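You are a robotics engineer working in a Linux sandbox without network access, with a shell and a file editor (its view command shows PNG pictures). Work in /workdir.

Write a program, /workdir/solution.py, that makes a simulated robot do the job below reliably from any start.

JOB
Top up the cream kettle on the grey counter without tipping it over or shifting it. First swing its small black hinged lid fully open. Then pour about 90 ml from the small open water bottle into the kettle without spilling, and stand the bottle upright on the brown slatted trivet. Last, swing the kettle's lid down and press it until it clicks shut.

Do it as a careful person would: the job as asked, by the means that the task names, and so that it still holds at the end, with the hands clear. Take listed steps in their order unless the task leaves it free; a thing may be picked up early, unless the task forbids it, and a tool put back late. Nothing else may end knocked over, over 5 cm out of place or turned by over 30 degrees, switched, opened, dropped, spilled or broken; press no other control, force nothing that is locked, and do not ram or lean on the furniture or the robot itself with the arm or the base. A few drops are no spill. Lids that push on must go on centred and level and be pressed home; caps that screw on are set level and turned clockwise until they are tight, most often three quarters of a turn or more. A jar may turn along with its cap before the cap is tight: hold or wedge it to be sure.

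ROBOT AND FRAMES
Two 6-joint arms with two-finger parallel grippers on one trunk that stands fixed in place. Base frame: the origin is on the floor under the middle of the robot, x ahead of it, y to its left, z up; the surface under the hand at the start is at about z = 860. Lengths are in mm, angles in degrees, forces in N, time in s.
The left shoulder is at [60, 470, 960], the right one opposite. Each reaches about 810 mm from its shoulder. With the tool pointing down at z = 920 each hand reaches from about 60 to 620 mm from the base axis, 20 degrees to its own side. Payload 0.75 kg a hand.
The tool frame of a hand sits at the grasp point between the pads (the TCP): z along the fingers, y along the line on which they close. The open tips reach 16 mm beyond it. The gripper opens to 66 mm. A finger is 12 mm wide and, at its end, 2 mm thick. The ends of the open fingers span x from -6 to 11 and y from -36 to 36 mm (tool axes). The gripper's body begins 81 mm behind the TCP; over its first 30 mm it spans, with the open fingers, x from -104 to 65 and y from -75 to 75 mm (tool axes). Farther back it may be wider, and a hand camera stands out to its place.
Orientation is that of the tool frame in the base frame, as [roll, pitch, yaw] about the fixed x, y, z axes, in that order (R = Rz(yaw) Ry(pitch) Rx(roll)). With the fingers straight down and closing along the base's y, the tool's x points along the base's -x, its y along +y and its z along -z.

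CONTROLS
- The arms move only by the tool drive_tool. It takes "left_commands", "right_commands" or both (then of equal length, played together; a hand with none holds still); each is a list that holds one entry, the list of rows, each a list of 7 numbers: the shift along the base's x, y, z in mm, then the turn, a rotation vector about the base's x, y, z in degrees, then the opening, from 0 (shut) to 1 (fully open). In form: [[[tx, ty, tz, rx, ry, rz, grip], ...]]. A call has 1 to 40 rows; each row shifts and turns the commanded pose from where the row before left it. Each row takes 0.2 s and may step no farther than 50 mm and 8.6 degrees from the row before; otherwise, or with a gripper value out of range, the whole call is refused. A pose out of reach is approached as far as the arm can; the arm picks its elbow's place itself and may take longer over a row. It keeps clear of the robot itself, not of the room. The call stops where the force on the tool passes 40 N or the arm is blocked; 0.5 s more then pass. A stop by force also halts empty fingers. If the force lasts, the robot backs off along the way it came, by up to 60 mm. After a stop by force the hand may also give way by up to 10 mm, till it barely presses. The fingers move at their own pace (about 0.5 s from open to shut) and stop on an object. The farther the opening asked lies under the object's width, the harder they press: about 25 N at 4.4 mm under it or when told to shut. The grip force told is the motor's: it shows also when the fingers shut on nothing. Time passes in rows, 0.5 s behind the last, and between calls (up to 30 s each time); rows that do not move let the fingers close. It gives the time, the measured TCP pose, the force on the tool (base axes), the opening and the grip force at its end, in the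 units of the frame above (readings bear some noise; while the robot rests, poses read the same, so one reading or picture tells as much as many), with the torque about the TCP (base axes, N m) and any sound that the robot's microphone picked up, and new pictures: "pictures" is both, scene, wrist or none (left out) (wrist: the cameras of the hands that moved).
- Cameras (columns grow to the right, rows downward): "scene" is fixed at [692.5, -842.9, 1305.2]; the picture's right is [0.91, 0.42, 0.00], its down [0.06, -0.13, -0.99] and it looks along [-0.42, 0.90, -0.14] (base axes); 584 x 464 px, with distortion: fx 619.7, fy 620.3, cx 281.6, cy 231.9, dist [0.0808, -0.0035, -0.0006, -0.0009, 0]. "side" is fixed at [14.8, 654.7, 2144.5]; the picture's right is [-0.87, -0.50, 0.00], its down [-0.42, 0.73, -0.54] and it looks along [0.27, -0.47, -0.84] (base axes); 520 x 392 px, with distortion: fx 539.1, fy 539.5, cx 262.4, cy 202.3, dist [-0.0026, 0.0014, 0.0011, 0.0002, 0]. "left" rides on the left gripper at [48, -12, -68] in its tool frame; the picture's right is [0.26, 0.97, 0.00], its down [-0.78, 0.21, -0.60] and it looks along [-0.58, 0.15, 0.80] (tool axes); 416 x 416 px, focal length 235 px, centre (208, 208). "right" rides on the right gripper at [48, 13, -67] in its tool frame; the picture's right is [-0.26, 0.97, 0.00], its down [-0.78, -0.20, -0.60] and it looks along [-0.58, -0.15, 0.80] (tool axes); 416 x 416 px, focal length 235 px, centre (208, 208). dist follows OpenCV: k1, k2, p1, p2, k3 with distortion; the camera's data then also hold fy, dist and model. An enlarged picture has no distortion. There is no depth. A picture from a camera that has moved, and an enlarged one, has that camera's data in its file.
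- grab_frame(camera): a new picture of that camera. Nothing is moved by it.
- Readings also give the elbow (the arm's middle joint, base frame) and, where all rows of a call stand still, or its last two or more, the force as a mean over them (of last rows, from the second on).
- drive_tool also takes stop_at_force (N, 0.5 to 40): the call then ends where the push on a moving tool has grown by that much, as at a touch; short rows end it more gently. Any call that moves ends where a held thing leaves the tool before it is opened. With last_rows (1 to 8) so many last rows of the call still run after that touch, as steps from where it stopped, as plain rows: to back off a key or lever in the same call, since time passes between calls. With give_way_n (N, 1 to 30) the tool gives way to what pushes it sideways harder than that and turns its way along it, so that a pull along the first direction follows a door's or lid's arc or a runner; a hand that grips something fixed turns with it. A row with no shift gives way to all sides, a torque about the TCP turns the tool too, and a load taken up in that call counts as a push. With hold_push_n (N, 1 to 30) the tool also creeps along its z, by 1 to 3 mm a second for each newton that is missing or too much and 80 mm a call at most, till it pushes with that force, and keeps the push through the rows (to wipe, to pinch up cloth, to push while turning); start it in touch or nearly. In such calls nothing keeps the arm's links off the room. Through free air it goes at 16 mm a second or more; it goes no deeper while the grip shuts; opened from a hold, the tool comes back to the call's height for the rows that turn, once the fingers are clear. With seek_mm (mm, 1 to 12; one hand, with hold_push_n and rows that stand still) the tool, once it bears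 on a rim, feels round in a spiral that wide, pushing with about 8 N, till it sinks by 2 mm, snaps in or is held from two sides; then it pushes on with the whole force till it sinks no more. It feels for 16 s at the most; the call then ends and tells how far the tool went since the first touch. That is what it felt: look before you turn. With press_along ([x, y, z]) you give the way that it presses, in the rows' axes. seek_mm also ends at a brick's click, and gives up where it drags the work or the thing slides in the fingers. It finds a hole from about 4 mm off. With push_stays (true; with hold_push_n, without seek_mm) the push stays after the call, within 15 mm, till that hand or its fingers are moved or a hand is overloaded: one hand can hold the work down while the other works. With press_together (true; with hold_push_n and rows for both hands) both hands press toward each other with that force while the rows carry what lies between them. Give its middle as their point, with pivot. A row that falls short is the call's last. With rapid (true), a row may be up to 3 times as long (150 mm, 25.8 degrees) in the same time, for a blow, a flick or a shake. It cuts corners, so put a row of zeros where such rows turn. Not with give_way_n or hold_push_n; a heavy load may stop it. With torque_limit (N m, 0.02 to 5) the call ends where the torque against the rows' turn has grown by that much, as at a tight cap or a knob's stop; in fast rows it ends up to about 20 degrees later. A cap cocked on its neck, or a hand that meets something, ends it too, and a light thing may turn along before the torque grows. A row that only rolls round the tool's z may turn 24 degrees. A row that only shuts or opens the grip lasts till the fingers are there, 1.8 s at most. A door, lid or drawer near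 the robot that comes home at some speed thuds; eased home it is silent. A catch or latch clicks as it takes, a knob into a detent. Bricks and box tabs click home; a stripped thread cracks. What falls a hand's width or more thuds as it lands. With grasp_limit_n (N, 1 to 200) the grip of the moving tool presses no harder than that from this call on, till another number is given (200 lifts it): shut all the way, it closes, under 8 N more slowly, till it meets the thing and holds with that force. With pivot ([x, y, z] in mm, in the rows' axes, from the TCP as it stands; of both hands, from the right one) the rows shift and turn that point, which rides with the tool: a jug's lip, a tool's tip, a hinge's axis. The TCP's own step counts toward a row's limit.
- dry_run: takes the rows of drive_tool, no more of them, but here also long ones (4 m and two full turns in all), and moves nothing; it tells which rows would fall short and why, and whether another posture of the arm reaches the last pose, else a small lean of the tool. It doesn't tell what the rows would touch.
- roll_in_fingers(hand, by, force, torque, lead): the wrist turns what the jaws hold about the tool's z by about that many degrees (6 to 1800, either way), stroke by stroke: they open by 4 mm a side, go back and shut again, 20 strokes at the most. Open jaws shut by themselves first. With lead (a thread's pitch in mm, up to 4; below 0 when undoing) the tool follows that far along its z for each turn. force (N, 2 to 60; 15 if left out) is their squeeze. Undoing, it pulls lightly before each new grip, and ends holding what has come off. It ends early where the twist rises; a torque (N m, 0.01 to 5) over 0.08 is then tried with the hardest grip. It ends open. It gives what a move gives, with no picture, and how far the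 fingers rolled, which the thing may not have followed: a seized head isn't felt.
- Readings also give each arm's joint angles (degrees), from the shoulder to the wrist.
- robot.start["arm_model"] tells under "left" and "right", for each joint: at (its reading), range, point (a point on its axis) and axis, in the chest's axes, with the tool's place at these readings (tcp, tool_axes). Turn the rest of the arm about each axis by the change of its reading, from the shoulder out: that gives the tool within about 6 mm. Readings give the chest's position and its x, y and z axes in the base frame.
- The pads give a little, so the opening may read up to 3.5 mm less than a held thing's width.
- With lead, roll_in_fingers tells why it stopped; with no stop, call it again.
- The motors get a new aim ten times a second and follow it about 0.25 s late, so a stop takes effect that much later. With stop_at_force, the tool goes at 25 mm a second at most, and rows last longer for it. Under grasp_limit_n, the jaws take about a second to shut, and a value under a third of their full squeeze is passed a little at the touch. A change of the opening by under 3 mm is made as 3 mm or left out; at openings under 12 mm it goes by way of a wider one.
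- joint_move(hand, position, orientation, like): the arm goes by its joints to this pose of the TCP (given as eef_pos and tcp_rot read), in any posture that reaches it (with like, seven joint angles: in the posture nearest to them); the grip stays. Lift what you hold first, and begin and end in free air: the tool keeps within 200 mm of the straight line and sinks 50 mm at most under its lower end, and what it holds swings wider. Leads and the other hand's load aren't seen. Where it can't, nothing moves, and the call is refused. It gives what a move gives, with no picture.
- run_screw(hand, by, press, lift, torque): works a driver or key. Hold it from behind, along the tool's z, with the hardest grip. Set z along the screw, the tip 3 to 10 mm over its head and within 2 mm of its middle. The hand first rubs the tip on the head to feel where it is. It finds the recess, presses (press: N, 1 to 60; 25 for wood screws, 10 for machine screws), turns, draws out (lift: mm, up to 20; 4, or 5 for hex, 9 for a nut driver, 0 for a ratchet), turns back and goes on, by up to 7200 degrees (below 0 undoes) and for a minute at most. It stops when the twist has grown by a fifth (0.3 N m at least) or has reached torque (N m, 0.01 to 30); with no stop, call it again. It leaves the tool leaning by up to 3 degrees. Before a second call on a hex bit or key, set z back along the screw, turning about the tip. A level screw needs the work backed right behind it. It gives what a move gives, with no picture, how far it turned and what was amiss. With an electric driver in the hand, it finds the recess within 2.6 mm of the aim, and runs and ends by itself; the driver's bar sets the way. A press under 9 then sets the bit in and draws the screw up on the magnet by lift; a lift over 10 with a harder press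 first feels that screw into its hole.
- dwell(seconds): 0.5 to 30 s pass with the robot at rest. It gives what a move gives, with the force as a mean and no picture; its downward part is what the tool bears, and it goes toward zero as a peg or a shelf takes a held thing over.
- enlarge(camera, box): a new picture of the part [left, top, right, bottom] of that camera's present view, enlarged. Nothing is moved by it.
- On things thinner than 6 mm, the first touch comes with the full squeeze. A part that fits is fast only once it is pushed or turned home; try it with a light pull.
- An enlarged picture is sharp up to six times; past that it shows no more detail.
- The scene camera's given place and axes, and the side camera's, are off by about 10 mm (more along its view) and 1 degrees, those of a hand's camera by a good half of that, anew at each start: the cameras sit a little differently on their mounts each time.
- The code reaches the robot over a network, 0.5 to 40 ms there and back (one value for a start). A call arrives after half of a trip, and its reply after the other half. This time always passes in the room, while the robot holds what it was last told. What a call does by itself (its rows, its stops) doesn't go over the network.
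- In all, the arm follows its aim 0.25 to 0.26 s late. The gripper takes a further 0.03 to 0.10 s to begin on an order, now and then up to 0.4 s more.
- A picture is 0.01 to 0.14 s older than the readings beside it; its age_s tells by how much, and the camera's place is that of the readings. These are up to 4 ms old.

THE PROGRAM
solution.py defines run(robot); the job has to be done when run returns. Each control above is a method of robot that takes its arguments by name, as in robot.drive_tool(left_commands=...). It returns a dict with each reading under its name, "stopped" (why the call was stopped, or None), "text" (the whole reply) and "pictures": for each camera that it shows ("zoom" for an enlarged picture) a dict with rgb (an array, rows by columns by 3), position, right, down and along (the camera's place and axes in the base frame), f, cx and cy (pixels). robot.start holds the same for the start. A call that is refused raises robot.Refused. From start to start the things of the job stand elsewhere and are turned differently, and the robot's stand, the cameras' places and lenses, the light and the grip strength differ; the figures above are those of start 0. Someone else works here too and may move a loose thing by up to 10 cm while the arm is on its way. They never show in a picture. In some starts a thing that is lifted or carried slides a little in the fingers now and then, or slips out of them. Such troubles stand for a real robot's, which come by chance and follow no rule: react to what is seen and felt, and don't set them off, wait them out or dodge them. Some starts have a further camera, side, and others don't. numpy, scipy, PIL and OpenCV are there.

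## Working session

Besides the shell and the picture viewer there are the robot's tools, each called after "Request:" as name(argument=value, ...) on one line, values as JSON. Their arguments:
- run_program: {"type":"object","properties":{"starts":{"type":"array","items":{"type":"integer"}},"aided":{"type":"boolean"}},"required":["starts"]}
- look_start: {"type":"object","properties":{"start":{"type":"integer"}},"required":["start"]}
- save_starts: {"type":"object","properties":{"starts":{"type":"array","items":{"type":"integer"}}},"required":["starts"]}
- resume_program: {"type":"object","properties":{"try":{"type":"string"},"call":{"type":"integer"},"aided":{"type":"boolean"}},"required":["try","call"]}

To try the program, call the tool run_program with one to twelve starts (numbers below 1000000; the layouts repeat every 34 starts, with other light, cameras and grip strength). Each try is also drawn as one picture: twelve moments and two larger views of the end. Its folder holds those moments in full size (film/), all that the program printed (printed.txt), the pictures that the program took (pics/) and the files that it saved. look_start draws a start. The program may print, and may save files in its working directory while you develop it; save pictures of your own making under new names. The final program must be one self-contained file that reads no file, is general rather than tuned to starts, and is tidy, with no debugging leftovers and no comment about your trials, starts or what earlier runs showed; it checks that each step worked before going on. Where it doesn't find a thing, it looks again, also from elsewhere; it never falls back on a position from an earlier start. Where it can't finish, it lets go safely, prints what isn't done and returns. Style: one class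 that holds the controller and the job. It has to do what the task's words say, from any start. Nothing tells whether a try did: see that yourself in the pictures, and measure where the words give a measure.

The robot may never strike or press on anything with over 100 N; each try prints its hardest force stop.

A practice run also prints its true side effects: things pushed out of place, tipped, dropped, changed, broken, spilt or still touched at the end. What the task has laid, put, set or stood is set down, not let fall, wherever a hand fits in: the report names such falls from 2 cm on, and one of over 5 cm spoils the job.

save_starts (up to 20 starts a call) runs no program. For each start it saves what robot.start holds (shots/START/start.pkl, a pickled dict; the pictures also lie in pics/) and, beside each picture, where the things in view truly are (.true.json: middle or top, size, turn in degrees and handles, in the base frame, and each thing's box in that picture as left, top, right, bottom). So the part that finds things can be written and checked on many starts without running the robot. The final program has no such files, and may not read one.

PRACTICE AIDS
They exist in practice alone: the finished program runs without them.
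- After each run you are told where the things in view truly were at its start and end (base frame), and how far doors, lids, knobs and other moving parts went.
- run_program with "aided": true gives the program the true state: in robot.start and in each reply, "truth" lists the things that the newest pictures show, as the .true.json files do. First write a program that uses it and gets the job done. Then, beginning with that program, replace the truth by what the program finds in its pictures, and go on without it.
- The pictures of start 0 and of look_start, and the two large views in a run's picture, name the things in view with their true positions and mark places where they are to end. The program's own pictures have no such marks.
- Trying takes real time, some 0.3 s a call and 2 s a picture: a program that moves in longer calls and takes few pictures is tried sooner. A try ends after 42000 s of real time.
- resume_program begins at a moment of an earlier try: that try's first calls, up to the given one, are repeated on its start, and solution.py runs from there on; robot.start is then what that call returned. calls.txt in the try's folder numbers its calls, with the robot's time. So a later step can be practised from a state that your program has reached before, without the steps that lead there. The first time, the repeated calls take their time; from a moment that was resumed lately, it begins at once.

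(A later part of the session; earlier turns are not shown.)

```bash
cd /workdir; cat src/20_shapes.py src/30_ctl.py
```

```text
# ---------------------------------------------------------------- outline models
# Each model takes the camera's place in the thing's frame and returns outline points, their
# outward normals, the kind of each edge and whether it can be seen from there.

def ring(radius, z, angle):
    return np.stack(np.broadcast_arrays(radius * np.cos(angle), radius * np.sin(angle), z), -1)


def crease(P, tangent, outward, eye, kind, seen=True):
    N = unit(np.cross(tangent, P - eye))
    return P, N * np.where(dot(N, outward) < 0, -1, 1)[:, None], np.full(len(P), kind), np.ones(len(P), bool) & seen


def hoop(radius, z, slope, eye, kind, upward, angles, facing=0.1):
    """The near side of a level circle on a turned surface whose radius grows by slope with height."""
    P = ring(radius, z, angles)
    seen = dot(unit(ring(1, -slope, angles)), unit(eye - P)) > facing
    return crease(P, ring(1, 0, angles + np.pi / 2), upward * ring(slope, 1, angles), eye, kind, seen)


def flanks(radius, z, slope, eye, kind):
    """Both side contours of a turned surface."""
    cosine = (radius + slope * (eye[2] - z)) / max(math.hypot(eye[0], eye[1]), 1e-6)
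    half = np.arccos(np.clip(cosine, -1, 1))
    angles = math.atan2(eye[1], eye[0]) + np.r_[half, -half]
    radius, z, slope, cosine = (np.tile(a, 2) for a in np.broadcast_arrays(radius, z, slope, cosine))
    return ring(radius, z, angles), unit(ring(1, -slope, angles)), np.full(len(z), kind), np.abs(cosine) < 0.95


def tube(centre, radius, thickness, angles, eye, kind):
    """The outer contour of a level ring with a rounded edge."""
    C = centre + ring(radius, 0, angles)
    across = np.cross(ring(1, 0, angles + np.pi / 2), unit(C - eye))
    N = unit(across) * np.where(dot(across, ring(1, 0, angles)) < 0, -1, 1)[:, None]
    return C + thickness * N, N, np.full(len(C), kind), np.linalg.norm(across, axis=1) > 0.2


def around(count):
    return np.arange(count) * 2 * np.pi / count


def joined(parts):
    return [np.concatenate(column) for column in zip(*parts)]


def finger_outline(eye):
    """The edges of the open fingers (tool frame)."""
    parts, y = [], FULL_OPENING / 2
    for side in (1, -1):
        k, m, n = np.linspace(2, 45, 18), np.linspace(2, 36, 18), np.linspace(-1, 6.3, 8)
        lines = ((np.c_[-2.27 - 0.339 * k, side * (y + 0.088 * k), 16.66 - k], vec(-1, 0, 0)),
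                 (np.c_[7.56 + 0.211 * m, side * (y + 2.12 + 0.407 * m), 16.66 - m], vec(1, side, 0)),
                 (np.c_[n, side * y + 0 * n, 16.66 + 0 * n], UP))
        parts += [crease(P, np.gradient(P, axis=0), outward, eye, DARK) for P, outward in lines]
    return joined(parts)


def kettle_radius(z):
    s = (z - 14.6) / 179.7
    return 79.5 - 20.2 * s + 3.1 * s * (1 - s)


def handle_curve():
    def corner(a, b, c, count):
        s = np.linspace(0, 1, count, endpoint=False)[:, None]
        return (1 - s) ** 2 * a + 2 * s * (1 - s) * b + s ** 2 * c
    a, b, c, d = vec(66, 0, 174.8), vec(120.8, 0, 179.6), vec(128.6, 0, 44.8), vec(82, 0, 33.3)
    b0, b1, c0, c1 = b - 35.2 * unit(b - a), b + 35.2 * unit(c - b), c - 29.4 * unit(c - b), c + 29.4 * unit(d - c)
    return np.vstack([np.linspace(a, b0, 4, endpoint=False), corner(b0, b, b1, 9),
                      np.linspace(b1, c0, 9, endpoint=False), corner(c0, c, c1, 8), np.linspace(c1, d, 3)])


def knob_outline(eye):
    """The part of the knob's contour that doesn't lie before the equally dark lid."""
    P, N, kind, _ = tube(KNOB, 8.0, 3.6, around(20), eye, DARK)
    behind = P + (P - eye) * ((P[:, 2] - 201) / np.maximum(eye[2] - P[:, 2], 1))[:, None]
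    return P, N, kind, (np.hypot(behind[:, 0], behind[:, 1]) > 64) & (N[:, 2] > -0.6) & (unit(eye - KNOB)[2] > -0.2)


def lid_outline(eye, angle):
    """The lid's edge and its knob, at this angle (kettle frame)."""
    R, t = lid_pose(angle)
    eye = R.T @ (eye - t)
    angles = np.radians(np.linspace(-137, 137, 70 if np.linalg.norm(eye - KNOB) < 200 else 46))
    P, N, kind, seen = tube(194.9 * UP, 56.0, 3.0, angles, eye, DARK)
    view = unit(eye - P)
    far = (dot(view, ring(1, 0, angles)) < 0.25 * view[:, 2]) | ((angle > 20) & (P[:, 0] < 35))
    edge = P, N, kind, seen & far & (np.abs(view[:, 2]) > 0.24) & (P[:, 0] < 55)
    P = np.linspace((LID_FRONT, -32, 197.6), (LID_FRONT, 32, 197.6), 10)
    front = crease(P, vec(0, 1, 0), vec(-1, 0, 0), eye, DARK, np.abs(unit(eye - P)[:, 2]) > 0.5)
    P, N, kind, seen = joined([edge, front, knob_outline(eye)])
    return P @ R.T + t, N @ R.T, kind, seen


def kettle_fittings(eye):
    """The outlines of the handle and of the water gauge."""
    C = handle_curve()
    across = np.cross(unit(np.gradient(C, axis=0)), unit(C - eye))
    parts = [(C + 10.9 * N, N, np.full(len(C), DARK), np.linalg.norm(across, axis=1) > 0.5)
             for N in (unit(across), -unit(across))]
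    z, gauge = np.linspace(37, 136, 12), math.radians(-102.2)
    for side, end in ((1, 142.6), (-1, 31.0)):
        angles = gauge + side * 12.2 / kettle_radius(z)
        P = ring(kettle_radius(z), z, angles)
        parts.append(crease(P, np.gradient(P, axis=0), side * ring(1, 0, angles + np.pi / 2), eye, DARK,
                            dot(unit(ring(1, 0.1, angles)), unit(eye - P)) > 0.3))
        parts.append(hoop(kettle_radius(end), end, -0.1, eye, DARK, side,
                          gauge + vec(-8, 0, 8) / kettle_radius(end), 0.3))
    return parts


def kettle_outline(eye, lid=0.0, fittings=True):
    """lid is the lid's angle, or None to leave the lid out."""
    z = np.linspace(24, 164, 24)
    rim = np.radians(np.linspace(-125, 125, 44)) if fittings else around(60)
    parts = [flanks(kettle_radius(z), z, kettle_radius(z + 0.5) - kettle_radius(z - 0.5), eye, LIGHT),
             hoop(79.5, 13.1, -0.08, eye, LIGHT, -1, around(60), 0.05),
             hoop(79.3, -0.2, 0.0, eye, DARK, -1, around(60), 0.05),
             hoop(59.2, 192.6, -0.1, eye, LIGHT, 1, rim, 0.05)]
    parts += kettle_fittings(eye) if fittings else []
    parts += [] if lid is None else [lid_outline(eye, lid)]
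    P, N, kind, seen = joined(parts)
    sight = P[:, None] + unit(eye - P)[:, None] * np.linspace(8, 260, 22)[:, None]
    inside = (np.abs(sight[..., 2] - 100) < 100) & (np.hypot(sight[..., 0], sight[..., 1]) < 76.5 - 0.1 * sight[..., 2])
    if fittings:
        inside |= (np.linalg.norm(sight - (-58, 0, 178), axis=-1) < 24) & (P[:, 2:] < 170)
    if lid is not None:
        inside |= (lid_distance(sight, lid, knob=False) < 1) & (P[:, 2:] < RIM_Z)
    return P, N, kind, seen & ~inside.any(1)


def bottle_outline(eye):
    z = np.linspace(130, 154, 8)
    radius = partial(np.interp, xp=BOTTLE_Z, fp=BOTTLE_R)
    parts = [hoop(*LABEL, 0, eye, ORANGE, -1, around(48)), hoop(31.0, 126.9, 0, eye, ORANGE, 1, around(48)),
             hoop(24.9, 155.4, -0.4, eye, ORANGE, -1, around(36)), hoop(23.2, 159.4, -0.4, eye, ORANGE, 1, around(36)),
             flanks(31.4, np.linspace(118, 125.5, 6), 0.0, eye, ORANGE),
             flanks(radius(z), z, (radius(z + 2) - radius(z - 2)) / 4, eye, DARK),
             hoop(29.0, -0.3, 0, eye, LINE, -1, around(36), 0.25), tube(191.9 * UP, 15.4, 1.3, around(24), eye, ORANGE)]
    return joined(parts)


def trivet_pattern(yaw, pixel):
    """The trivet from above, its frame and slats as ones; rows go along x."""
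    steps = np.arange(-120, 120.1, 1.0)
    x, y, _ = np.abs((np.c_[tuple(grid(steps, steps, [0]))] @ turn(2, yaw)).T)
    edge = solid_distance(x - 62, y - 52) - 24
    pattern = (edge < 0) & ((edge > -6) | (np.abs(y % 34 - 17) < 8))
    size = int(240 / pixel) + 1
    return cv2.resize(pattern.reshape(len(steps), -1).astype(np.float32), (size, size), interpolation=cv2.INTER_AREA)


# ---------------------------------------------------------------- pictures
# A view is a dict: a picture with its lens data, feature images, the camera's pose and a mask of the fingers.

def feature_images(rgb):
    smooth = cv2.GaussianBlur(np.asarray(rgb, np.float32), (0, 0), 0.7)
    grey = smooth.mean(2)
    return [grey, -grey, 2.0 * (smooth[..., 0] - smooth[..., 2]), 2.5 * (cv2.GaussianBlur(grey, (0, 0), 2.0) - grey)]


def sample(image, uv):
    flat = (np.reshape(uv, (-1, 2)) - 0.5).astype(np.float32)
    padded = np.pad(flat, ((0, -len(flat) % 1024), (0, 0))).reshape(-1, 1024, 2)
    values = cv2.remap(image, padded, None, cv2.INTER_LINEAR, borderMode=cv2.BORDER_REPLICATE)
    return values.reshape((-1,) + image.shape[2:])[:len(flat)].reshape(np.shape(uv)[:-1] + image.shape[2:])


def pixels(view, X):
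    """Pixel positions of points given in the camera's frame."""
    return X[..., :2] / np.maximum(X[..., 2:], 1.0) * view["f"] + view["centre"]


def to_camera(view, P):
    return (P - view["eye"]) @ view["axes"]


def in_picture(view, uv):
    """Whether these pixels lie in the picture and are not covered by the fingers."""
    height, width = view["free"].shape
    return ((uv > 3) & (uv < (width - 3, height - 3))).all(-1) & (sample(view["free"], uv) > 0.5)


def outline_in_view(view, model, R, t):
    """The visible outline of a model at pose R, t in the camera's frame: points, pixels, normals, kinds."""
    P, N, kind, seen = model(-R.T @ t)
    X = P @ R.T + t
    uv = pixels(view, X)
    seen = seen & (X[:, 2] > 15) & in_picture(view, uv)
    return X[seen], uv[seen], unit((N @ R.T)[seen, :2]), kind[seen]


def edge_strength(images, uv, normal, kind, width):
    """Contrast across edges at uv (points by trials by 2), positive where it is of the expected kind."""
    strength = np.zeros(uv.shape[:2], np.float32)
    for k in np.unique(kind):
        at, step = uv[kind == k], width * normal[kind == k, None]
        strength[kind == k] = (sample(images[k], at) if k == LINE else
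                               sample(images[k], at - step) - sample(images[k], at + step))
    return strength


def outline_scores(view, model, R, t, shifts, width):
    """How well an outline lies on edges of about this width (pixels), for each shift in the camera's frame."""
    X, _, normal, kind = outline_in_view(view, model, R, t)
    if len(X) < 20:
        return np.zeros(len(shifts))
    width = round(max(width, 1.0))
    if width not in view["blurred"]:
        view["blurred"][width] = [cv2.GaussianBlur(image, (0, 0), 0.6 * width) for image in view["images"]]
    uv = pixels(view, X[:, None] + shifts)
    strength = edge_strength(view["blurred"][width], uv, normal, kind, width) * in_picture(view, uv)
    return np.tanh(strength / 25).sum(0) / math.sqrt(len(X))


def fit_outline(view, model, R, t, reaches, middle, slack=(4.0, 30.0)):
    """Fits a model's pose in the camera's frame to the edges within each of the reaches (pixels) in turn.

    slack is how far the first pose may be off (degrees, mm). The result holds the pose, its
    information matrix (turn about middle in radians, then shift) and the share of edges that match.
    """
    first_R, first_middle = R, R @ middle + t
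    prior = np.diag(np.repeat([math.radians(slack[0]), slack[1]], 3) ** -2.0)
    for reach in reaches:
        X, uv, normal, kind = outline_in_view(view, model, R, t)
        if len(X) < 20:
            return None
        offsets = np.arange(-reach - 0.5, reach + 0.6, 0.5)
        strength = edge_strength(view["images"], uv[:, None] + offsets[:, None] * normal[:, None], normal, kind, 1.0)
        inner = strength[:, 1:-1]
        peaks = (inner >= strength[:, :-2]) & (inner > strength[:, 2:]) & (inner > 3)
        merit = peaks * np.sqrt(np.abs(inner)) * np.exp(-0.5 * (offsets[1:-1] / reach) ** 2)
        best, rows = merit.argmax(1) + 1, np.arange(len(X))
        before, peak, after = (strength[rows, best + k] for k in (-1, 0, 1))
        trust = peaks.any(1) * np.clip(peak / 15, 0, 1)
        gap = offsets[best] + np.clip(0.25 * (before - after) / np.minimum(before - 2 * peak + after, -1e-6), -1, 1)
        centre = R @ middle + t
        pull = view["f"] / X[:, 2:] * np.c_[normal, -dot(normal, X[:, :2] / X[:, 2:])]
        J = np.c_[np.cross(X - centre, pull), pull]
        drift = np.r_[np.radians(to_rotvec(R @ first_R.T)), centre - first_middle]
        step, scale = np.zeros(6), max(0.5, reach / 4)
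        for _ in range(5):
            weight = trust / (1 + ((gap - J @ step) / scale) ** 2) ** 2 / (2 * scale) ** 2
            information = J.T @ (J * weight[:, None])
            step = np.linalg.solve(information + prior, J.T @ (weight * gap) - prior @ drift)
        R = from_rotvec(np.degrees(step[:3])) @ R
        t = centre + step[3:] - R @ middle
    matched = trust * (np.abs(gap - J @ step) < 2.2 * scale)
    return {"R": R, "t": t, "middle": middle, "information": information,
            "quality": float(matched.mean()), "support": float(matched.sum())}


def best_fit(fits):
    return max(fits, key=lambda fit: fit["support"] * fit["quality"], default=None)


def lid_in_view(view, R, t):
    """The score and angle of the lid's best match, for a kettle at pose R, t in the camera's frame."""
    results = []
    for angle in np.r_[np.arange(-2, 5, 0.25), np.arange(76, 87, 1.0)]:
        X, uv, normal, kind = outline_in_view(view, partial(lid_outline, angle=angle), R, t)
        strength = edge_strength(view["images"], uv[:, None], normal, kind, 1.0) if len(X) else np.zeros(1)
        results.append((np.tanh(strength / 30).sum() / max(len(X), 12), angle))
    return max(results)


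def slide_in_view(view, R, t, slides):
    """The score of the best of these slides down from the pose R, t in the camera's frame, and that slide.
    The holding hand's camera sees all of the label's lower edge from below, the far half through the wall."""
    rgb = cv2.GaussianBlur(np.asarray(view["rgb"], np.float32), (0, 0), 1.2) + 7
    dark, orange = -np.log(rgb.mean(2)) / 0.4, np.log(rgb[..., 0] / rgb[..., 2]) / 0.2
    slide, depth = grid(slides, np.arange(-12, 13, 2))
    edge = ring(*LABEL, around(72))
    facing = dot(ring(1, 0, around(72)), unit(-R.T @ t - edge))
    X = (edge + np.c_[depth - 2, 0 * depth, -slide][:, None]) @ R.T + t
    uv = pixels(view, X)
    normal = unit(np.gradient(uv, axis=1)[..., ::-1] * (1, -1))
    normal *= np.sign(dot(normal, pixels(view, X + R[:, 2]) - uv))[..., None]
    seen, scores = in_picture(view, uv), -0.004 * np.abs(depth)
    for image, half in ((dark, facing < -0.25), (orange, facing < -0.25), (orange, facing > 0.25)):
        contrast = np.tanh(sample(image, uv + 3 * normal) - sample(image, uv - 3 * normal))
        scores += (contrast * seen * half).sum(1) / np.maximum((seen * half).sum(1), 12) / 3
    return scores.max(), slide[scores.argmax()]


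def level_scores(view, R, t):
    """How plainly the rim of a water surface shows at each of LEVELS, for a bottle at pose R, t in the
    camera's frame. Refraction adds other arcs, so the near and the far half of the rim both count."""
    smooth = cv2.GaussianBlur(np.sqrt(np.asarray(view["rgb"], np.float32).mean(2) + 10), (0, 0), 0.9)
    gy, gx = np.gradient(smooth)
    tensor = cv2.GaussianBlur(np.dstack([gx * gx, gx * gy, gy * gy]), (0, 0), 1.0)
< truncated lines 294-385 >
..._load(q, self.payload(hand))

    def angles(self, hand):
        q = self.motor_angles(hand)
        return q + self.joint_error(hand, q)

    def pose(self, hand):
        return forward(self.shoulder[hand], self.angles(hand))[:2]

    def solve(self, hand, p, R, branch=None):
        return inverse(self.shoulder[hand], p, R, np.sign(self.angles(hand)[4]) if branch is None else branch)

    @staticmethod
    def standing(place, height=0.0):
        return turn(2, place[2]), vec(place[0], place[1], COUNTER_Z + height)

    def resting_pose(self, thing):
        place = getattr(self, thing)
        on_trivet = self.trivet is not None and np.linalg.norm((place - self.trivet)[:2]) < 70
        return self.standing(place, TRIVET_TOP * on_trivet)

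    # ------------------------------------------------------------ moving

    def lag_band(self, hand, q):
        """By how much soft joints with friction rest beyond their command: after a rise, after a fall."""
        load = gravity_load(q, self.payload(hand))
        sag = vec(0, 0.215, 0.11, 0.6, 0.4, 1.2) * load
        friction = vec(0.12, 0.55, 0.28, 0.15, 0.28, 0.12) + vec(0, 0.115, 0, 0, 0, 0) * np.abs(load)
        return np.array([sag - friction, sag + friction]) + self.lag_trim[hand]

    def send(self, hand, commands, speed, spin, rest=0, **options):
        """Drives the commanded joint angles through commands; speed and spin are per row."""
        points = [self.command[hand]]
        for q in commands:
            p, R = forward(self.shoulder[hand], np.array([points[-1], q]))[:2]
            count = max(np.linalg.norm(p[1] - p[0]) / speed, np.linalg.norm(to_rotvec(R[1] @ R[0].T)) / spin,
                        np.abs(q - points[-1]).max() / 10, 1)
            points += list(np.linspace(points[-1], q, int(count + 0.8) + 1)[1:])
        points += [points[-1]] * rest
        p, R = forward(self.shoulder[hand], np.array(points))[:2]
        rows = np.c_[np.diff(p, axis=0), to_rotvec(R[1:] @ transpose(R[:-1])),
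                     np.full(len(p) - 1, self.opening[hand] / FULL_OPENING)]
        for first in range(0, len(rows), 40):
            options[hand + "_commands"] = [rows[first:first + 40].tolist()]
            stopped = self.call("drive_tool", **options)["stopped"]
            if stopped:
                break
        self.command[hand] = self.motor_angles(hand) if stopped else points[-1]
        if self.held and self.reading[self.held[0] + "_opening"] < 20:
            raise Slipped
        return stopped

    def follow(self, hand, path, speed=20.0, spin=5.0, rest=0, learn=True, **options):
        """Takes the true joint angles through path, leading each joint by the lag that it will have."""
        start = here = self.motor_angles(hand)
        lag, commands, run = here - self.command[hand], [], np.zeros(6)
        for q in np.atleast_2d(path):
            q = q - self.joint_error(hand, q)
            band, step = self.lag_band(hand, q), q - here
            wanted = np.where(step > 0, band[0], band[1])
            lag = lag + np.clip(wanted - lag, -8 * np.abs(step), 8 * np.abs(step))
            run = np.where(step * run < 0, step, run + step)
            if not commands:
                commands.append(here - lag)
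            commands.append(q - lag)
            here = q
        stopped = self.send(hand, commands, speed, spin, rest, **options)
        if learn and not stopped:
            now = self.motor_angles(hand)
            for j in np.flatnonzero((np.abs(run) > 0.5) & (np.abs(now - start) > 0.3)):
                side = int(run[j] < 0)
                miss = now[j] - self.command[hand][j] - band[side, j]
                self.lag_trim[hand][side, j] = np.clip(self.lag_trim[hand][side, j] + 0.5 * miss, -1, 1)
        return stopped

    def settle(self, hand, q, within=1.0, tries=6):
        """Corrects the arm till the tool is within so many mm of its pose at q; returns what is left."""
        p, R = forward(self.shoulder[hand], q)[:2]
        for attempt in range(tries + 1):
            now_p, now_R = self.pose(hand)
            left = max(np.linalg.norm(p - now_p), 3 * np.linalg.norm(to_rotvec(R @ now_R.T)))
            if left < within or attempt == tries:
                return left
            now = self.motor_angles(hand)
            error, lag = q - self.angles(hand), now - self.command[hand]
            band = self.lag_band(hand, now)
            slack = np.where(error > 0, np.maximum(lag - band[0], 0), np.minimum(lag - band[1], 0))
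            step = (error + np.clip(0.85 * slack, -10 * np.abs(error), 10 * np.abs(error))) * (np.abs(error) > 0.04)
            if self.send(hand, [self.command[hand] + step], 20, 5):
                return left

    def line(self, hand, p, R=None, step=10.0):
        """Joint angles along the straight way from the present pose to p, R."""
        p0, R0 = self.pose(hand)
        twist = to_rotvec((R0 if R is None else R) @ R0.T)
        s = np.linspace(0, 1, int(max(np.linalg.norm(p - p0) / step, np.linalg.norm(twist) / 3)) + 2)[1:, None]
        path = self.solve(hand, p0 + s * (p - p0), from_rotvec(s * twist) @ R0)
        if joint_room(path).min() < -4.5 or np.abs(np.diff(np.vstack([self.angles(hand), path]), axis=0)).max() > 40:
            raise Trouble(f"the {hand} arm can't make a straight move that it needs")
        return path

    def glide(self, hand, p, R=None, speed=12.0, within=None):
        """A straight move, corrected at its end if within (mm) is given."""
        path = self.line(hand, p, R)
        stopped = self.follow(hand, path, speed)
        if within and not stopped:
            self.settle(hand, path[-1], within)
        return stopped

    def retreat(self, hand, p):
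        """A straight move away from things. Friction in a stretched arm may pass for a push, so it goes on."""
        if all(self.glide(hand, p) for _ in range(3)):
            raise Trouble(f"the {hand} hand is caught")

    def bear(self, hand, q, rate, wrench):
        """Commands the angles q, reached in the sense of rate, so that the tool exerts a wrench (N, N m)."""
        p, R = forward(self.shoulder[hand], q + np.vstack([np.zeros(6), 0.01 * np.eye(6)]))[:2]
        J = np.c_[(p[1:] - p[0]) / 1000, np.radians(to_rotvec(R[1:] @ R[0].T))] / math.radians(0.01)
        band = self.lag_band(hand, q)
        lag = band.mean(0) - np.clip(rate / 0.1, -1, 1) * (band[1] - band[0]) / 2
        return self.send(hand, [q - self.joint_error(hand, q) - lag + SOFTNESS * (J @ wrench)], 20, 5)

    def relax(self, hand):
        """Takes the load off the tool, leaving it where it is."""
        q = self.motor_angles(hand)
        self.send(hand, [q - np.clip(q - self.command[hand], *self.lag_band(hand, q))], 20, 5)

    def wait(self, seconds):
        """Rests, a second at a time."""
        end = self.reading["t"] + seconds
        while (left := end - self.reading["t"]) > 0.5:
            self.call("dwell", seconds=float(np.clip(left - 0.5, 0.5, 1.0)))

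    def set_opening(self, hand, opening, **options):
        self.opening[hand] = opening
        self.send(hand, [self.command[hand]], 20, 5, rest=2, **options)
        return self.reading[hand + "_opening"]

    def jump(self, hand, q, piece):
        """A move by the joints, in pieces so that it keeps to the straight way between the joint angles."""
        start = self.motor_angles(hand)
        goal = q - self.joint_error(hand, q)
        band = self.lag_band(hand, goal)
        goal = goal - np.where(goal > start, band[0], band[1])
        for target in np.linspace(start, goal, int(np.abs(goal - start).max() / piece) + 2)[1:]:
            p, R = forward(self.shoulder[hand], target)[:2]
            with warnings.catch_warnings():
                warnings.simplefilter("ignore")
                orientation = Rotation.from_matrix(R).as_euler("xyz", degrees=True)
            try:
                stopped = self.call("joint_move", hand=hand, position=p.tolist(), orientation=orientation.tolist(),
                                    like=np.insert(target * JOINT_SIGN[hand], 2, 0).tolist())["stopped"]
            except self.robot.Refused:
                return False
            if stopped:
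                self.command[hand] = self.motor_angles(hand)
                return False
            self.command[hand] = target
        return np.abs(self.motor_angles(hand) - goal).max() < 8

    def route(self, start, goal, fits, sample_via, straight=True):
        """Waypoints to goal such that fits(a, b) holds for each leg. Trees of ways grow from both ends."""
        if straight and fits(start, goal):
            return [goal]
        trees = [[start]], [[goal]]
        for attempt in range(700):
            if attempt < 80 or attempt % 3 == 2:
                via = sample_via(start + self.random.uniform() * (goal - start), min(0.3 + attempt / 120, 2.5))
            else:
                tree = trees[attempt % 3]
                via = sample_via(tree[self.random.integers(len(tree))][-1], 1.0)
            if not fits(via, via):
                continue
            links = []
            for tree in trees:
                ways = tree[:1] + sorted(tree[1:], key=lambda way: np.linalg.norm(way[-1] - via))[:2 * (attempt > 60)]
                links.append(next((way for way in ways if fits(way[-1], via)), None))
                tree += [links[-1] + [via]] if links[-1] else []
            if all(links):
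                points, index = links[0] + [via] + links[1][::-1], 0
                while index < len(points) - 2:
                    if len(points) > 3 and fits(points[index], points[index + 2]):
                        del points[index + 1]
                    else:
                        index += 1
                return points[1:]
        return None

    def travel(self, hand, goal, margin=28.0):
        """Takes an empty hand to the joint angles goal, round what is in the way."""
        def fits(a, b):
            path = np.linspace(a, b, int(np.abs(b - a).max() / 3) + 3)
            need = np.minimum.reduce([np.full(len(path), margin)] + [
                room - 1 + 0.5 * np.abs(path - end).max(1) for end, room in zip(ends, rooms)])
            return joint_room(b) >= -4 and (self.clearance(hand, path, floor=CLUTTER_Z) > need).all()

        def sample_via(q, spread):
            return q + spread * self.random.normal(size=6) * vec(25, 20, 25, 40, 30, 40) - vec(0, 10, 0, 0, 0, 0)

        for attempt in range(4 * bool(joint_room(goal) > -4)):
            ends = np.array([self.angles(hand), goal])
            rooms = self.clearance(hand, ends, floor=CLUTTER_Z)
            waypoints = self.route(*ends, fits, sample_via, attempt < 2)
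            if waypoints is None and attempt:
                break
            if waypoints and all(self.jump(hand, q, 25 if attempt else 70) for q in waypoints):
                return True
        return False

    def park(self, hand):
        if np.abs(self.motor_angles(hand) - self.home[hand]).max() > 10 and not self.travel(hand, self.home[hand]):
            raise Trouble(f"the {hand} arm finds no way out")

    # ------------------------------------------------------------ collision model

    def spheres(self, hand, q, opening=None, held=None):
        """Centres (..., n, 3) and radii of spheres round fingers, held bottle, hand and arm; and the
        index at which the hand's own begin."""
        p, R, elbow, wrist = forward(self.shoulder[hand], q)
        fingers, body = hand_spheres(self.opening[hand] if opening is None else opening)
        if held is not None:
            z = vec(40, 60, 80, 100, 120, 138, 155, 172, 186, 198)
            load = np.c_[held[1] + z[:, None] * held[0][:, 2], np.maximum(np.interp(z, BOTTLE_Z, BOTTLE_R) + 1, 17)]
            fingers = np.vstack([fingers, load])
        local = np.vstack([fingers, body])
        s = np.linspace(0, 0.85, 7)[:, None]
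        centres = [p[..., None, :] + local[:, :3] @ transpose(R),
                   elbow[..., None, :] + s * (wrist - elbow)[..., None, :],
                   elbow[..., None, :] + s[1:5] * (self.shoulder[hand] - elbow)[..., None, :]]
        return np.concatenate(centres, -2), np.r_[local[:, 3], np.full(11, 34.0)], len(fingers)

    def obstacle_distance(self, P, skip=(), lid=None):
        left = max([520] + [place[1] + 140 for place in (self.bottle, self.trivet) if place is not None])
        distance = np.full(P.shape[:-1], 999.0) if "room" in skip else room_distance(P, left)
        if "room" not in skip and (self.kettle is None or self.bottle is None and not self.held):
            unseen = solid_distance(np.maximum(260 - P[..., 0], np.abs(P[..., 1]) - 440), P[..., 2] - 1085)
            distance = np.minimum(distance, unseen)
        if self.kettle is not None and "kettle" not in skip:
            R, t = self.standing(self.kettle)
            local = (P - t) @ R
            distance = np.minimum(distance, kettle_distance(local))
            angles = [lid] if lid is not None else [self.lid] if self.lid is not None else [LID_AJAR, LID_OPEN]
            for angle in angles * ("lid" not in skip):
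                distance = np.minimum(distance, lid_distance(local, angle))
        if self.bottle is not None and not self.held and "bottle" not in skip:
            distance = np.minimum(distance, bottle_distance(P - self.standing(self.bottle)[1]))
        return distance

    def arm_distance(self, hand, P, loaded=True):
        """Distance of points from an arm as it stands, and from what it holds."""
        held = self.held[1:] if loaded and self.held and self.held[0] == hand else None
        centres, radii, _ = self.spheres(hand, self.angles(hand), None, held)
        chosen = (radii > 10) | (np.arange(len(radii)) % 3 == 0)
        return (cdist(P.reshape(-1, 3), centres[chosen]) - radii[chosen]).min(-1).reshape(P.shape[:-1])

    def clearance(self, hand, q, opening=None, held=None, skip=(), floor=COUNTER_Z):
        """The least gap between an arm at joint angles q (..., 6) and everything else."""
        if held is None and self.held and self.held[0] == hand and "load" not in skip:
            held = self.held[1:]
        centres, radii, body = self.spheres(hand, np.nan_to_num(q), opening, held)
        gaps = np.minimum(self.obstacle_distance(centres, skip), centres[..., 2] - floor) - radii
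        own = centres[..., :-11, :] - self.shoulder[hand]
        base = solid_distance(np.hypot(own[..., 0], own[..., 1]) - 75, own[..., 2] - 60) - radii[:-11]
        links = np.linalg.norm(centres[..., body:-1 - 11, None, :] - centres[..., None, -11:-6, :], axis=-1)
        gap = np.minimum.reduce([gaps.min(-1), base.min(-1), (links - radii[body:-12, None]).min((-1, -2)) - 10])
        if "arm" not in skip:
            apart = self.arm_distance(OTHER[hand], centres[..., ::2, :]) - radii[::2]
            gap = np.minimum(gap, apart.min(-1) - 30)
        return np.where(np.isfinite(q).all(-1), gap, -99.0)
```

```bash
cd /workdir; cat src/40_see.py src/45_find.py
```

```text
    # ------------------------------------------------------------ seeing and calibrating

    def camera_pose(self, hand, q, load, values):
        """The camera's axes and place for motor angles q, under calibration values (..., 14)."""
        yielding = np.concatenate([0 * values[..., :1], values[..., 6:11]], -1) * load
        p, R = forward(self.shoulder[hand], q + values[..., :6] + yielding)[:2]
        axes, eye = self.mount[hand]
        skew, tips = from_rotvec(values[..., 11:]), vec(PAD_X, 0, 10)
        return R @ skew @ axes, p + apply(R, tips + apply(skew, eye - tips))

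    def make_view(self, hand, picture):
        q = self.motor_angles(hand)
        view = {"hand": hand, "q": q, "load": gravity_load(q, self.payload(hand)), "picture": picture,
                "rgb": picture["rgb"], "f": picture["f"], "centre": vec(picture["cx"], picture["cy"]),
                "images": feature_images(picture["rgb"]), "blurred": {},
                "free": np.ones(picture["rgb"].shape[:2], np.float32)}
        axes, eye = self.mount[hand]
        y = self.reading[hand + "_opening"] / 2
        for side in (1, -1):
            corners = np.array([(x, side * (y + out), z) for x, out, z in (
                (-4, -1.5, 18), (9.5, -1.5, 18), (9.5, 4, 18),
                (-25, 2, -45), (-25, 30, -45), (24, 2, -45), (24, 30, -45))])
            hull = cv2.convexHull(np.round(pixels(view, (corners - eye) @ axes)).astype(np.int32))
            cv2.fillConvexPoly(view["free"], hull, 0.0)
        return self.place_view(view)

    def place_view(self, view):
        hand = view["hand"]
        view["axes"], view["eye"] = self.camera_pose(hand, view["q"], view["load"], self.calibration[hand])
        return view

    def snapshot(self, hand, target=None, radius=None):
        """A new view from a hand; with a target, enlarged to a ball of that radius round it."""
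        if target is not None:
            size, f, centre = self.lens[hand]
            q = self.motor_angles(hand)
            axes, eye = self.camera_pose(hand, q, gravity_load(q, self.payload(hand)), self.calibration[hand])
            X = (target - eye) @ axes
            half = max(f * radius * np.linalg.norm(X) / max(X[2], 1.0) ** 2, size / 12)
            if half < 0.42 * size:
                middle = np.clip(X[:2] / X[2] * f + centre, half, size - half)
                box = [int(round(v)) for v in np.r_[middle - half, middle + half]]
                return self.make_view(hand, self.call("enlarge", camera=hand, box=box)["pictures"]["zoom"])
        return self.make_view(hand, self.call("grab_frame", camera=hand)["pictures"][hand])

    def calibrate_mount(self, hand, pictures):
        """Finds where the camera truly sits on the hand from the open fingers in its pictures."""
        blend = dict(pictures[0], rgb=np.mean([picture["rgb"] for picture in pictures], 0))
        view = self.make_view(hand, blend)
        view["free"][:] = 1
        axes, eye = self.mount[hand]
        R, t = axes.T, -axes.T @ eye
        X, _, normal, kind = outline_in_view(view, finger_outline, R, t)
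        steps = np.arange(-20, 21, 2)
        shifts = np.stack(grid(steps, steps, steps), -1)
        images = [cv2.GaussianBlur(image, (0, 0), 1.5) for image in view["images"]]
        score = np.tanh(edge_strength(images, pixels(view, X[:, None] + shifts), normal, kind, 3.0) / 30).mean(0)
        fit = fit_outline(view, finger_outline, R, t + shifts[score.argmax()], (6, 5, 4, 3, 2, 2), vec(0, 0, 10),
                          (0.4, 8))
        if fit is None or fit["quality"] < 0.6:
            return False
        self.mount[hand] = (fit["R"].T, -fit["R"].T @ fit["t"])
        return True

    def thing_model(self, thing):
        """Outline model and middle of the kettle or the bottle."""
        if thing == "kettle":
            return partial(kettle_outline, lid=self.lid), 160 * UP
        return bottle_outline, 130 * UP

    def match(self, view, thing, R, t, doubt, slack=3.0):
        """Fits a thing that is expected at the base-frame pose R, t, give or take doubt mm and slack degrees."""
        model, middle = self.thing_model(thing)
        R, t = view["axes"].T @ R, to_camera(view, t)
        centre = R @ middle + t
        scale = view["f"] / max(centre[2], 40.0)
        steps = np.linspace(-doubt, doubt, 2 * int(np.clip(doubt * scale / 2, 2, 12)) + 1)
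        depths = steps[::len(steps) // 2] * 0.5 if centre[2] < 250 else [0.0]
        shifts = np.stack(grid(steps, steps, depths), -1) @ swing(UP, centre).T
        width = max((steps[1] - steps[0]) * scale, 2.0)
        wide = min(2.5 * width, 12.0)
        fits = [fit_outline(view, model, R, t + shift, (wide, wide, 0.7 * wide, 4, 3, 3, 2, 2), middle,
                            (slack, max(doubt, 20)))
                for shift in (shifts[outline_scores(view, model, R, t, shifts, width).argmax()], 0)]
        quality, support = (0.42, 42) if thing == "bottle" else (0.5, 22 if centre[2] < 200 else 40)
        return best_fit(fit for fit in fits if fit and fit["quality"] > quality and fit["support"] > support)

    def search(self, view, thing, low, high):
        """Looks for a standing thing all over a rectangle of the counter."""
        plain = partial(kettle_outline, lid=None, fittings=False) if thing == "kettle" else bottle_outline
        axes, found = view["axes"], []
        calibrated = sum(s["view"]["hand"] == view["hand"] for s in self.sightings) > 2
        steps, extra = np.arange(-30, 31, 5.0), 0 if calibrated else 60
        shifts = np.stack(grid(steps, steps, [0] if calibrated else [-36, -18, 0, 18, 36]), -1)
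        for x, y in zip(*grid(*(np.arange(a - extra, b + extra + 30, 60) for a, b in zip(low, high)))):
            t = to_camera(view, vec(x, y, COUNTER_Z))
            scores = outline_scores(view, plain, axes.T, t, shifts @ axes, 7 * view["f"] / np.linalg.norm(t))
            found.append((scores.max(), axes.T, t + shifts[scores.argmax()] @ axes))
        fits = []
        for score, R, t in sorted(found, key=lambda entry: -entry[0])[:5]:
            rough = score > 1.5 and fit_outline(view, plain, R, t, (7, 7, 5, 4, 3), 130 * UP)
            if rough:
                R, t = self.seen_pose(view, rough)
                for yaw in self.likely_yaws(view, R, t) if thing == "kettle" else [0.0]:
                    fit = self.match(view, thing, R @ turn(2, yaw), t, 5, 4.0)
                    upright = fit and (axes @ fit["R"])[2, 2] > 0.975
                    if upright and abs(self.seen_pose(view, fit)[1][2] - COUNTER_Z) < 20 + extra:
                        fits.append(fit)
        return best_fit(fits)

    def likely_yaws(self, view, R, t):
        """The three turns about its axis that suit the picture best, for a kettle at the pose R, t."""
        model, yaws, t = self.thing_model("kettle")[0], np.arange(0, 360, 6.0), to_camera(view, t)
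        scores = np.array([outline_scores(view, model, view["axes"].T @ R @ turn(2, yaw), t, np.zeros((1, 3)),
                                          4 * view["f"] / np.linalg.norm(t))[0] for yaw in yaws])
        peaks = (scores >= np.roll(scores, 1)) & (scores >= np.roll(scores, -1))
        return yaws[np.argsort(-scores * peaks)[:3]]

    def search_trivet(self, view):
        """Matches the trivet's slats to the counter as seen from above; returns a score and its place."""
        pixel = 3.0
        xs, ys = np.arange(100, 780, pixel), np.arange(-200, 700, pixel)
        P = np.stack(grid(xs, ys, [COUNTER_Z + TRIVET_TOP]), -1).reshape(len(xs), len(ys), 3)
        X = to_camera(view, P)
        uv = pixels(view, X)
        free = in_picture(view, uv) & (X[..., 2] > 0)
        hidden = self.sight_gap(view["hand"], view["eye"], P[::4, ::4], loaded=True) < 8
        free &= ~np.kron(hidden, np.ones((4, 4), bool))[:len(xs), :len(ys)]
        if not free.any():
            return 0.0, None
        rgb = sample(np.asarray(view["rgb"], np.float32), uv)
        brown = (rgb[..., 0] - rgb[..., 2]) / (rgb[..., 0] + rgb[..., 2] + 30)
        brown = np.clip(brown - np.median(brown[free]), -0.05, 0.25).astype(np.float32) * free
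        brown += self.random.normal(0, 0.01, brown.shape).astype(np.float32)
        best = (0.0, None)
        for yaw in np.arange(0, 180, 4.0):
            pattern = trivet_pattern(yaw, pixel)
            scores = cv2.matchTemplate(brown, pattern, cv2.TM_CCOEFF_NORMED)
            i, j = np.unravel_index(scores.argmax(), scores.shape)
            if scores[i, j] > best[0]:
                best = (scores[i, j], vec(xs[i + len(pattern) // 2], ys[j + len(pattern) // 2], yaw))
        return best

    @staticmethod
    def seen_pose(view, fit):
        return view["axes"] @ fit["R"], view["axes"] @ fit["t"] + view["eye"]

    def sighting_error(self, sighting, values, place):
        """Seen less expected pose of a standing thing, for stacked calibration values and places."""
        view, fit = sighting["view"], sighting["fit"]
        axes, eye = self.camera_pose(view["hand"], view["q"], view["load"], values)
        R = transpose(axes) @ turn(2, place[:, 2])
        foot = np.c_[place[:, :2], np.full(len(place), sighting["base"])]
        middle = apply(transpose(axes), foot + fit["middle"] - eye)
        twist = (np.radians(to_rotvec(fit["R"] @ transpose(R))) if sighting["thing"] == "kettle"
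                 else np.cross(R[..., 2], fit["R"][:, 2]))
        return np.c_[twist, fit["R"] @ fit["middle"] + fit["t"] - middle]

    def new_place(self, thing, place):
        self.current[thing] = len(self.places)
        self.places.append(place)
        setattr(self, thing, place)

    def record(self, view, thing, fit, moved):
        """Adds a sighting of a standing thing, at a new place if it has moved, and adjusts all estimates."""
        if moved or thing not in self.current:
            R, t = self.seen_pose(view, fit)
            self.new_place(thing, np.r_[(R @ fit["middle"] + t)[:2], heading(R[:, 0]) if thing == "kettle" else 0.0])
        centre = fit["R"] @ fit["middle"] + fit["t"]
        wobble = np.vstack([np.eye(3), np.cross(np.eye(3), centre + HAND_LENGTH * UP).T]) * math.radians(0.15)
        noise = wobble @ wobble.T + np.diag([math.radians(0.25) ** 2] * 3 + [0.7 ** 2] * 3)
        weight = np.linalg.inv(np.linalg.inv(fit["information"] + 1e-6 * np.eye(6)) + noise)
        self.sightings.append({"view": {key: view[key] for key in ("hand", "q", "load")}, "thing": thing, "fit": fit,
                               "weight": weight, "place": self.current[thing], "base": self.resting_pose(thing)[1][2]})
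        self.adjust()
        self.place_view(view)

    def adjust(self):
        """Robust least squares over all sightings for both arms' calibration and the things' places."""
        spread = np.r_[0.8, 0.8, 1.0, 3.0, 2.0, 3.0, 0.08, 0.12, 0.5, 0.6, 1.5, 0.3, 0.3, 0.3]
        prior = np.r_[spread ** -2, spread ** -2, np.zeros(3 * len(self.places))]
        x = np.concatenate([self.calibration[hand] for hand in HANDS] + self.places)
        for round_ in range(6):
            H, g = np.diag(prior + 1e-4), -prior * x
            for sighting in self.sightings:
                columns = np.r_[14 * HANDS.index(sighting["view"]["hand"]) + np.arange(14),
                                28 + 3 * sighting["place"] + np.arange(3)]
                trials = x[columns] + np.vstack([np.zeros(17), 1e-3 * np.eye(17)])
                errors = self.sighting_error(sighting, trials[:, :14], trials[:, 14:])
                J = (errors[1:] - errors[0]).T / 1e-3
                sighting["misfit"] = errors[0] @ sighting["weight"] @ errors[0]
                W = sighting["weight"] / (1 + sighting["misfit"] / (400 if round_ < 2 else 20))
                H[np.ix_(columns, columns)] += J.T @ W @ J
                g[columns] -= J.T @ W @ errors[0]
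            x = x + np.linalg.solve(H, g)
        self.calibration = {hand: x[14 * i:14 * i + 14] for i, hand in enumerate(HANDS)}
        self.places = list(x[28:].reshape(-1, 3))
        for thing, index in self.current.items():
            setattr(self, thing, self.places[index])

    # ------------------------------------------------------------ finding the things

    def sight_gap(self, hand, eye, target, skip=(), loaded=False):
        """By how much the lines from a hand's camera to target miss the things and the other arm."""
        P = (target + 0 * eye)[..., None, :] + (eye - target)[..., None, :] * np.linspace(0.02, 0.9, 26)[:, None]
        return np.minimum(self.obstacle_distance(P, skip + ("room",)),
                          self.arm_distance(OTHER[hand], P, loaded)).min(-1)

    def look_at(self, hand, target, distances, elevations, skip=(), rolls=(-40, 0, 40), liking=None, novelty=1.0):
        """Takes a hand to a new place from which its camera sees target; liking rates the camera's places."""
        distance, elevation, azimuth, roll, branch = grid(distances, elevations, np.arange(0, 360, 12), rolls, (1, -1))
        along = -direction(azimuth, elevation)
        eye = target - distance[:, None] * along
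        down = unit(UP - along * along[:, 2:])
        axes, offset = self.mount[hand]
        R = np.stack([np.cross(down, along), down, along], -1) @ turn(2, roll) @ turn(0, -12.0) @ axes.T
        q = self.solve(hand, eye - apply(R, offset), R, branch)
        good = (joint_room(q) > 4) & (np.abs(q[:, 4]) > 12) & (q[:, 2] > 45)
        q, eye = q[good], eye[good]
        if not len(q):
            return False
        merit = (np.minimum(self.sight_gap(hand, eye, target, skip), 60) + (liking(eye) if liking else 0)
                 - 0.04 * np.abs(q - self.angles(hand)).sum(1)
                 - 0.2 * np.maximum(np.linalg.norm(eye - target, axis=1) - 450, 0))
        if self.visited[hand]:
            weights = vec(1, 1, 1, 0.7, 1, 0.4)
            merit += novelty * 0.6 * np.minimum(cdist(q * weights, self.visited[hand] * weights).min(1), 80)
        order = np.argsort(-merit)[:250]
        for i in order[self.clearance(hand, q[order], floor=CLUTTER_Z) > 38][:3]:
            if self.travel(hand, q[i]):
                self.visited[hand].append(q[i])
                return True
        return False

    def sight(self, view, thing, doubt=15.0, reach=120.0):
        """Finds a standing thing where it was, or up to reach from there; returns its pose as seen."""
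        place = getattr(self, thing)
        R, t = self.resting_pose(thing)
        fits = [self.match(view, thing, R, t, doubt)]
        if reach and not (fits[0] and fits[0]["quality"] > 0.7):
            fits.append(self.search(view, thing, place[:2] - reach, place[:2] + reach))
        fits = [fit for fit in fits if fit]
        if not fits:
            return None
        fit = max(fits, key=lambda fit: fit["support"] * fit["quality"] * (1.25 if fit is fits[0] else 1))
        R, seen = self.seen_pose(view, fit)
        self.record(view, thing, fit, np.linalg.norm((R @ fit["middle"] + seen - t)[:2]) > doubt + 5)
        return self.seen_pose(view, fit)

    def locate(self, hand, thing):
        """Looks at a standing thing again, from elsewhere till it is found."""
        for attempt in range(5):
            target = self.standing(getattr(self, thing), 120)[1]
            if self.look_at(hand, target, (300, 380, 480, 600), (25, 40, 55), (thing,)):
                if self.sight(self.snapshot(hand), thing, reach=120 + 60 * attempt):
                    return
        raise Trouble(f"the {thing} is no longer to be seen")

    def scan(self, hand, targets):
        """Views of parts of the counter, from above."""
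        for x, y in targets:
            if self.look_at(hand, vec(x, y, COUNTER_Z + 90), (420, 500), (42, 52, 62), rolls=(-15, 0, 15)):
                yield self.snapshot(hand)

    def find_kettle(self, hand):
        """Finds the kettle and calibrates the arm on it; its turn is the one that most views agree on."""
        for view in self.scan(hand, ((490, -150), (560, -250), (450, -50), (500, 100), (500, -150), (420, -280))):
            seen = [(view, self.search(view, "kettle", *WORK_AREA))]
            if not seen[0][1]:
                continue
            t = self.seen_pose(*seen[0])[1]
            for rolls in ((-50, 50), (150, 210), (-60, 0, 60), (130, 180, 230), (-50, 0, 50)):
                if self.look_at(hand, np.r_[t[:2], COUNTER_Z + 150], (260, 330, 400), (25, 40, 55, 68), rolls=rolls):
                    view = self.snapshot(hand)
                    seen.append((view, self.search(view, "kettle", t[:2] - 30, t[:2] + 30)))
            seen = [(view, fit) for view, fit in seen if fit]
            yaws = np.array([heading(self.seen_pose(view, fit)[0][:, 0]) for view, fit in seen])
            agree = np.abs(wrap(yaws - yaws[:, None])) < 8
            chosen = agree[np.argmax(agree @ [fit["support"] for _, fit in seen])]
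            if chosen.sum() >= 3:
                for i in np.flatnonzero(chosen):
                    self.record(seen[i][0], "kettle", seen[i][1], False)
                for i in np.flatnonzero(~chosen):
                    self.sight(self.place_view(seen[i][0]), "kettle", 25, 0)
                return True
        return False

    def calibrate_on(self, hand, thing, count):
        """More views of a thing whose place is known, to calibrate an arm."""
        target = self.standing(getattr(self, thing), 140)[1]
        for rolls in ((0,), (-60, 60), (150, 210), (-50, 0, 50), (130, 180, 230), (-50, 0, 50))[:count]:
            if self.look_at(hand, target, (280, 360, 450, 560), (20, 32, 45, 60), (thing,), rolls):
                view = self.snapshot(hand)
                known = sum(s["view"]["hand"] == hand for s in self.sightings)
                self.sight(view, thing, 70 if known < 3 else 30, 40)

    def find_bottle(self, hand):
        for view in self.scan(hand, ((500, 150), (520, 0), (520, 330), (400, 100), (600, 150), (500, -120))):
            fit = self.search(view, "bottle", *WORK_AREA)
            if fit and fit["support"] > 60:
                t = self.seen_pose(view, fit)[1]
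                if self.look_at(hand, t + 130 * UP, (300, 360, 450, 560), (30, 42, 55),
                                liking=lambda eye: -0.1 * np.linalg.norm(eye - t, axis=1)):
                    second = self.snapshot(hand, t + 110 * UP, 240)
                    again = self.match(second, "bottle", np.eye(3), np.r_[t[:2], COUNTER_Z], 25)
                    if again and again["quality"] > 0.6:
                        self.record(second, "bottle", again, True)
                        self.record(view, "bottle", fit, False)
                        return True
        return False

    def find_trivet(self, hand):
        """Looks for the trivet, first where it was. There a weaker match will do, as the bottle may hide a part."""
        known = [] if self.trivet is None else [self.trivet[:2]]
        for x, y in known * 2 + [(400, 250), (400, 120), (360, 400), (480, 250), (450, 0)]:
            if self.look_at(hand, vec(x, y, COUNTER_Z), (380, 460, 560, 660), (35, 48, 60, 72), rolls=(-25, 0, 25),
                            novelty=0.4):
                view = self.snapshot(hand)
                score, place = self.search_trivet(view)
                if score > 0.55 or score > 0.42 and any(np.linalg.norm(place[:2] - old) < 15 for old in known):
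                    self.trivet, self.overview = place, self.overview or view
                    return True
        return False

    def find(self, thing, search, hands):
        """Searches with one hand, then with the other; returns the one that found the thing."""
        for hand in hands:
            self.park(OTHER[hand])
            if search(hand):
                return hand
        raise Trouble(f"the {thing} was not found")

    def survey(self):
        for hand in HANDS:
            pictures = [self.robot.start["pictures"][hand]]
            while not self.calibrate_mount(hand, pictures) and len(pictures) < 5:
                self.look_at(hand, vec(420, 0.6 * self.shoulder[hand][1], COUNTER_Z), (420,), (50, 70))
                pictures.append(self.snapshot(hand)["picture"])
        hand = self.find("kettle", self.find_kettle, ("right", "left"))
        self.park(hand)
        self.calibrate_on(OTHER[hand], "kettle", 4)
        self.find("bottle", self.find_bottle, HANDS)
        self.find("trivet", self.find_trivet, HANDS)
        self.park("right")
        self.calibrate_on("left", "bottle", 3)
        self.park("left")

    def close_in(self, hand, thing, grip, away, standoffs):
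        """Approaches a grip (point, tool axes, its hold on the point, wrist branch; in the thing's frame)
        and looks from each stand-off. Returns by how much the point lies off its estimate, or None, with
        the hand drawn back, if the thing isn't seen where it was."""
        point, axes, hold, branch = grip
        planned, shift = getattr(self, thing), 0.0

        def pose_at(distance):
            R, t = self.standing(getattr(self, thing))
            return R @ (point + distance * away - axes @ hold) + t + shift, R @ axes

        first = pose_at(standoffs[0])
        if not self.travel(hand, self.solve(hand, *first, branch), 20):
            return None
        for distance in standoffs:
            self.glide(hand, *pose_at(distance), within=2.0)
            doubt, reach = 22 if distance == standoffs[0] else 12, 120 if distance > 140 else 0
            seen = self.sight(self.snapshot(hand), thing, doubt, reach)
            change = getattr(self, thing) - planned
            if seen is None or np.linalg.norm(change[:2]) > 25 or abs(wrap(change[2])) > 12:
                self.retreat(hand, first[0])
                return None
            R, t = self.standing(getattr(self, thing))
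            shift = seen[0] @ (point if thing == "kettle" else point[2] * UP) + seen[1] - R @ point - t
        return shift
```

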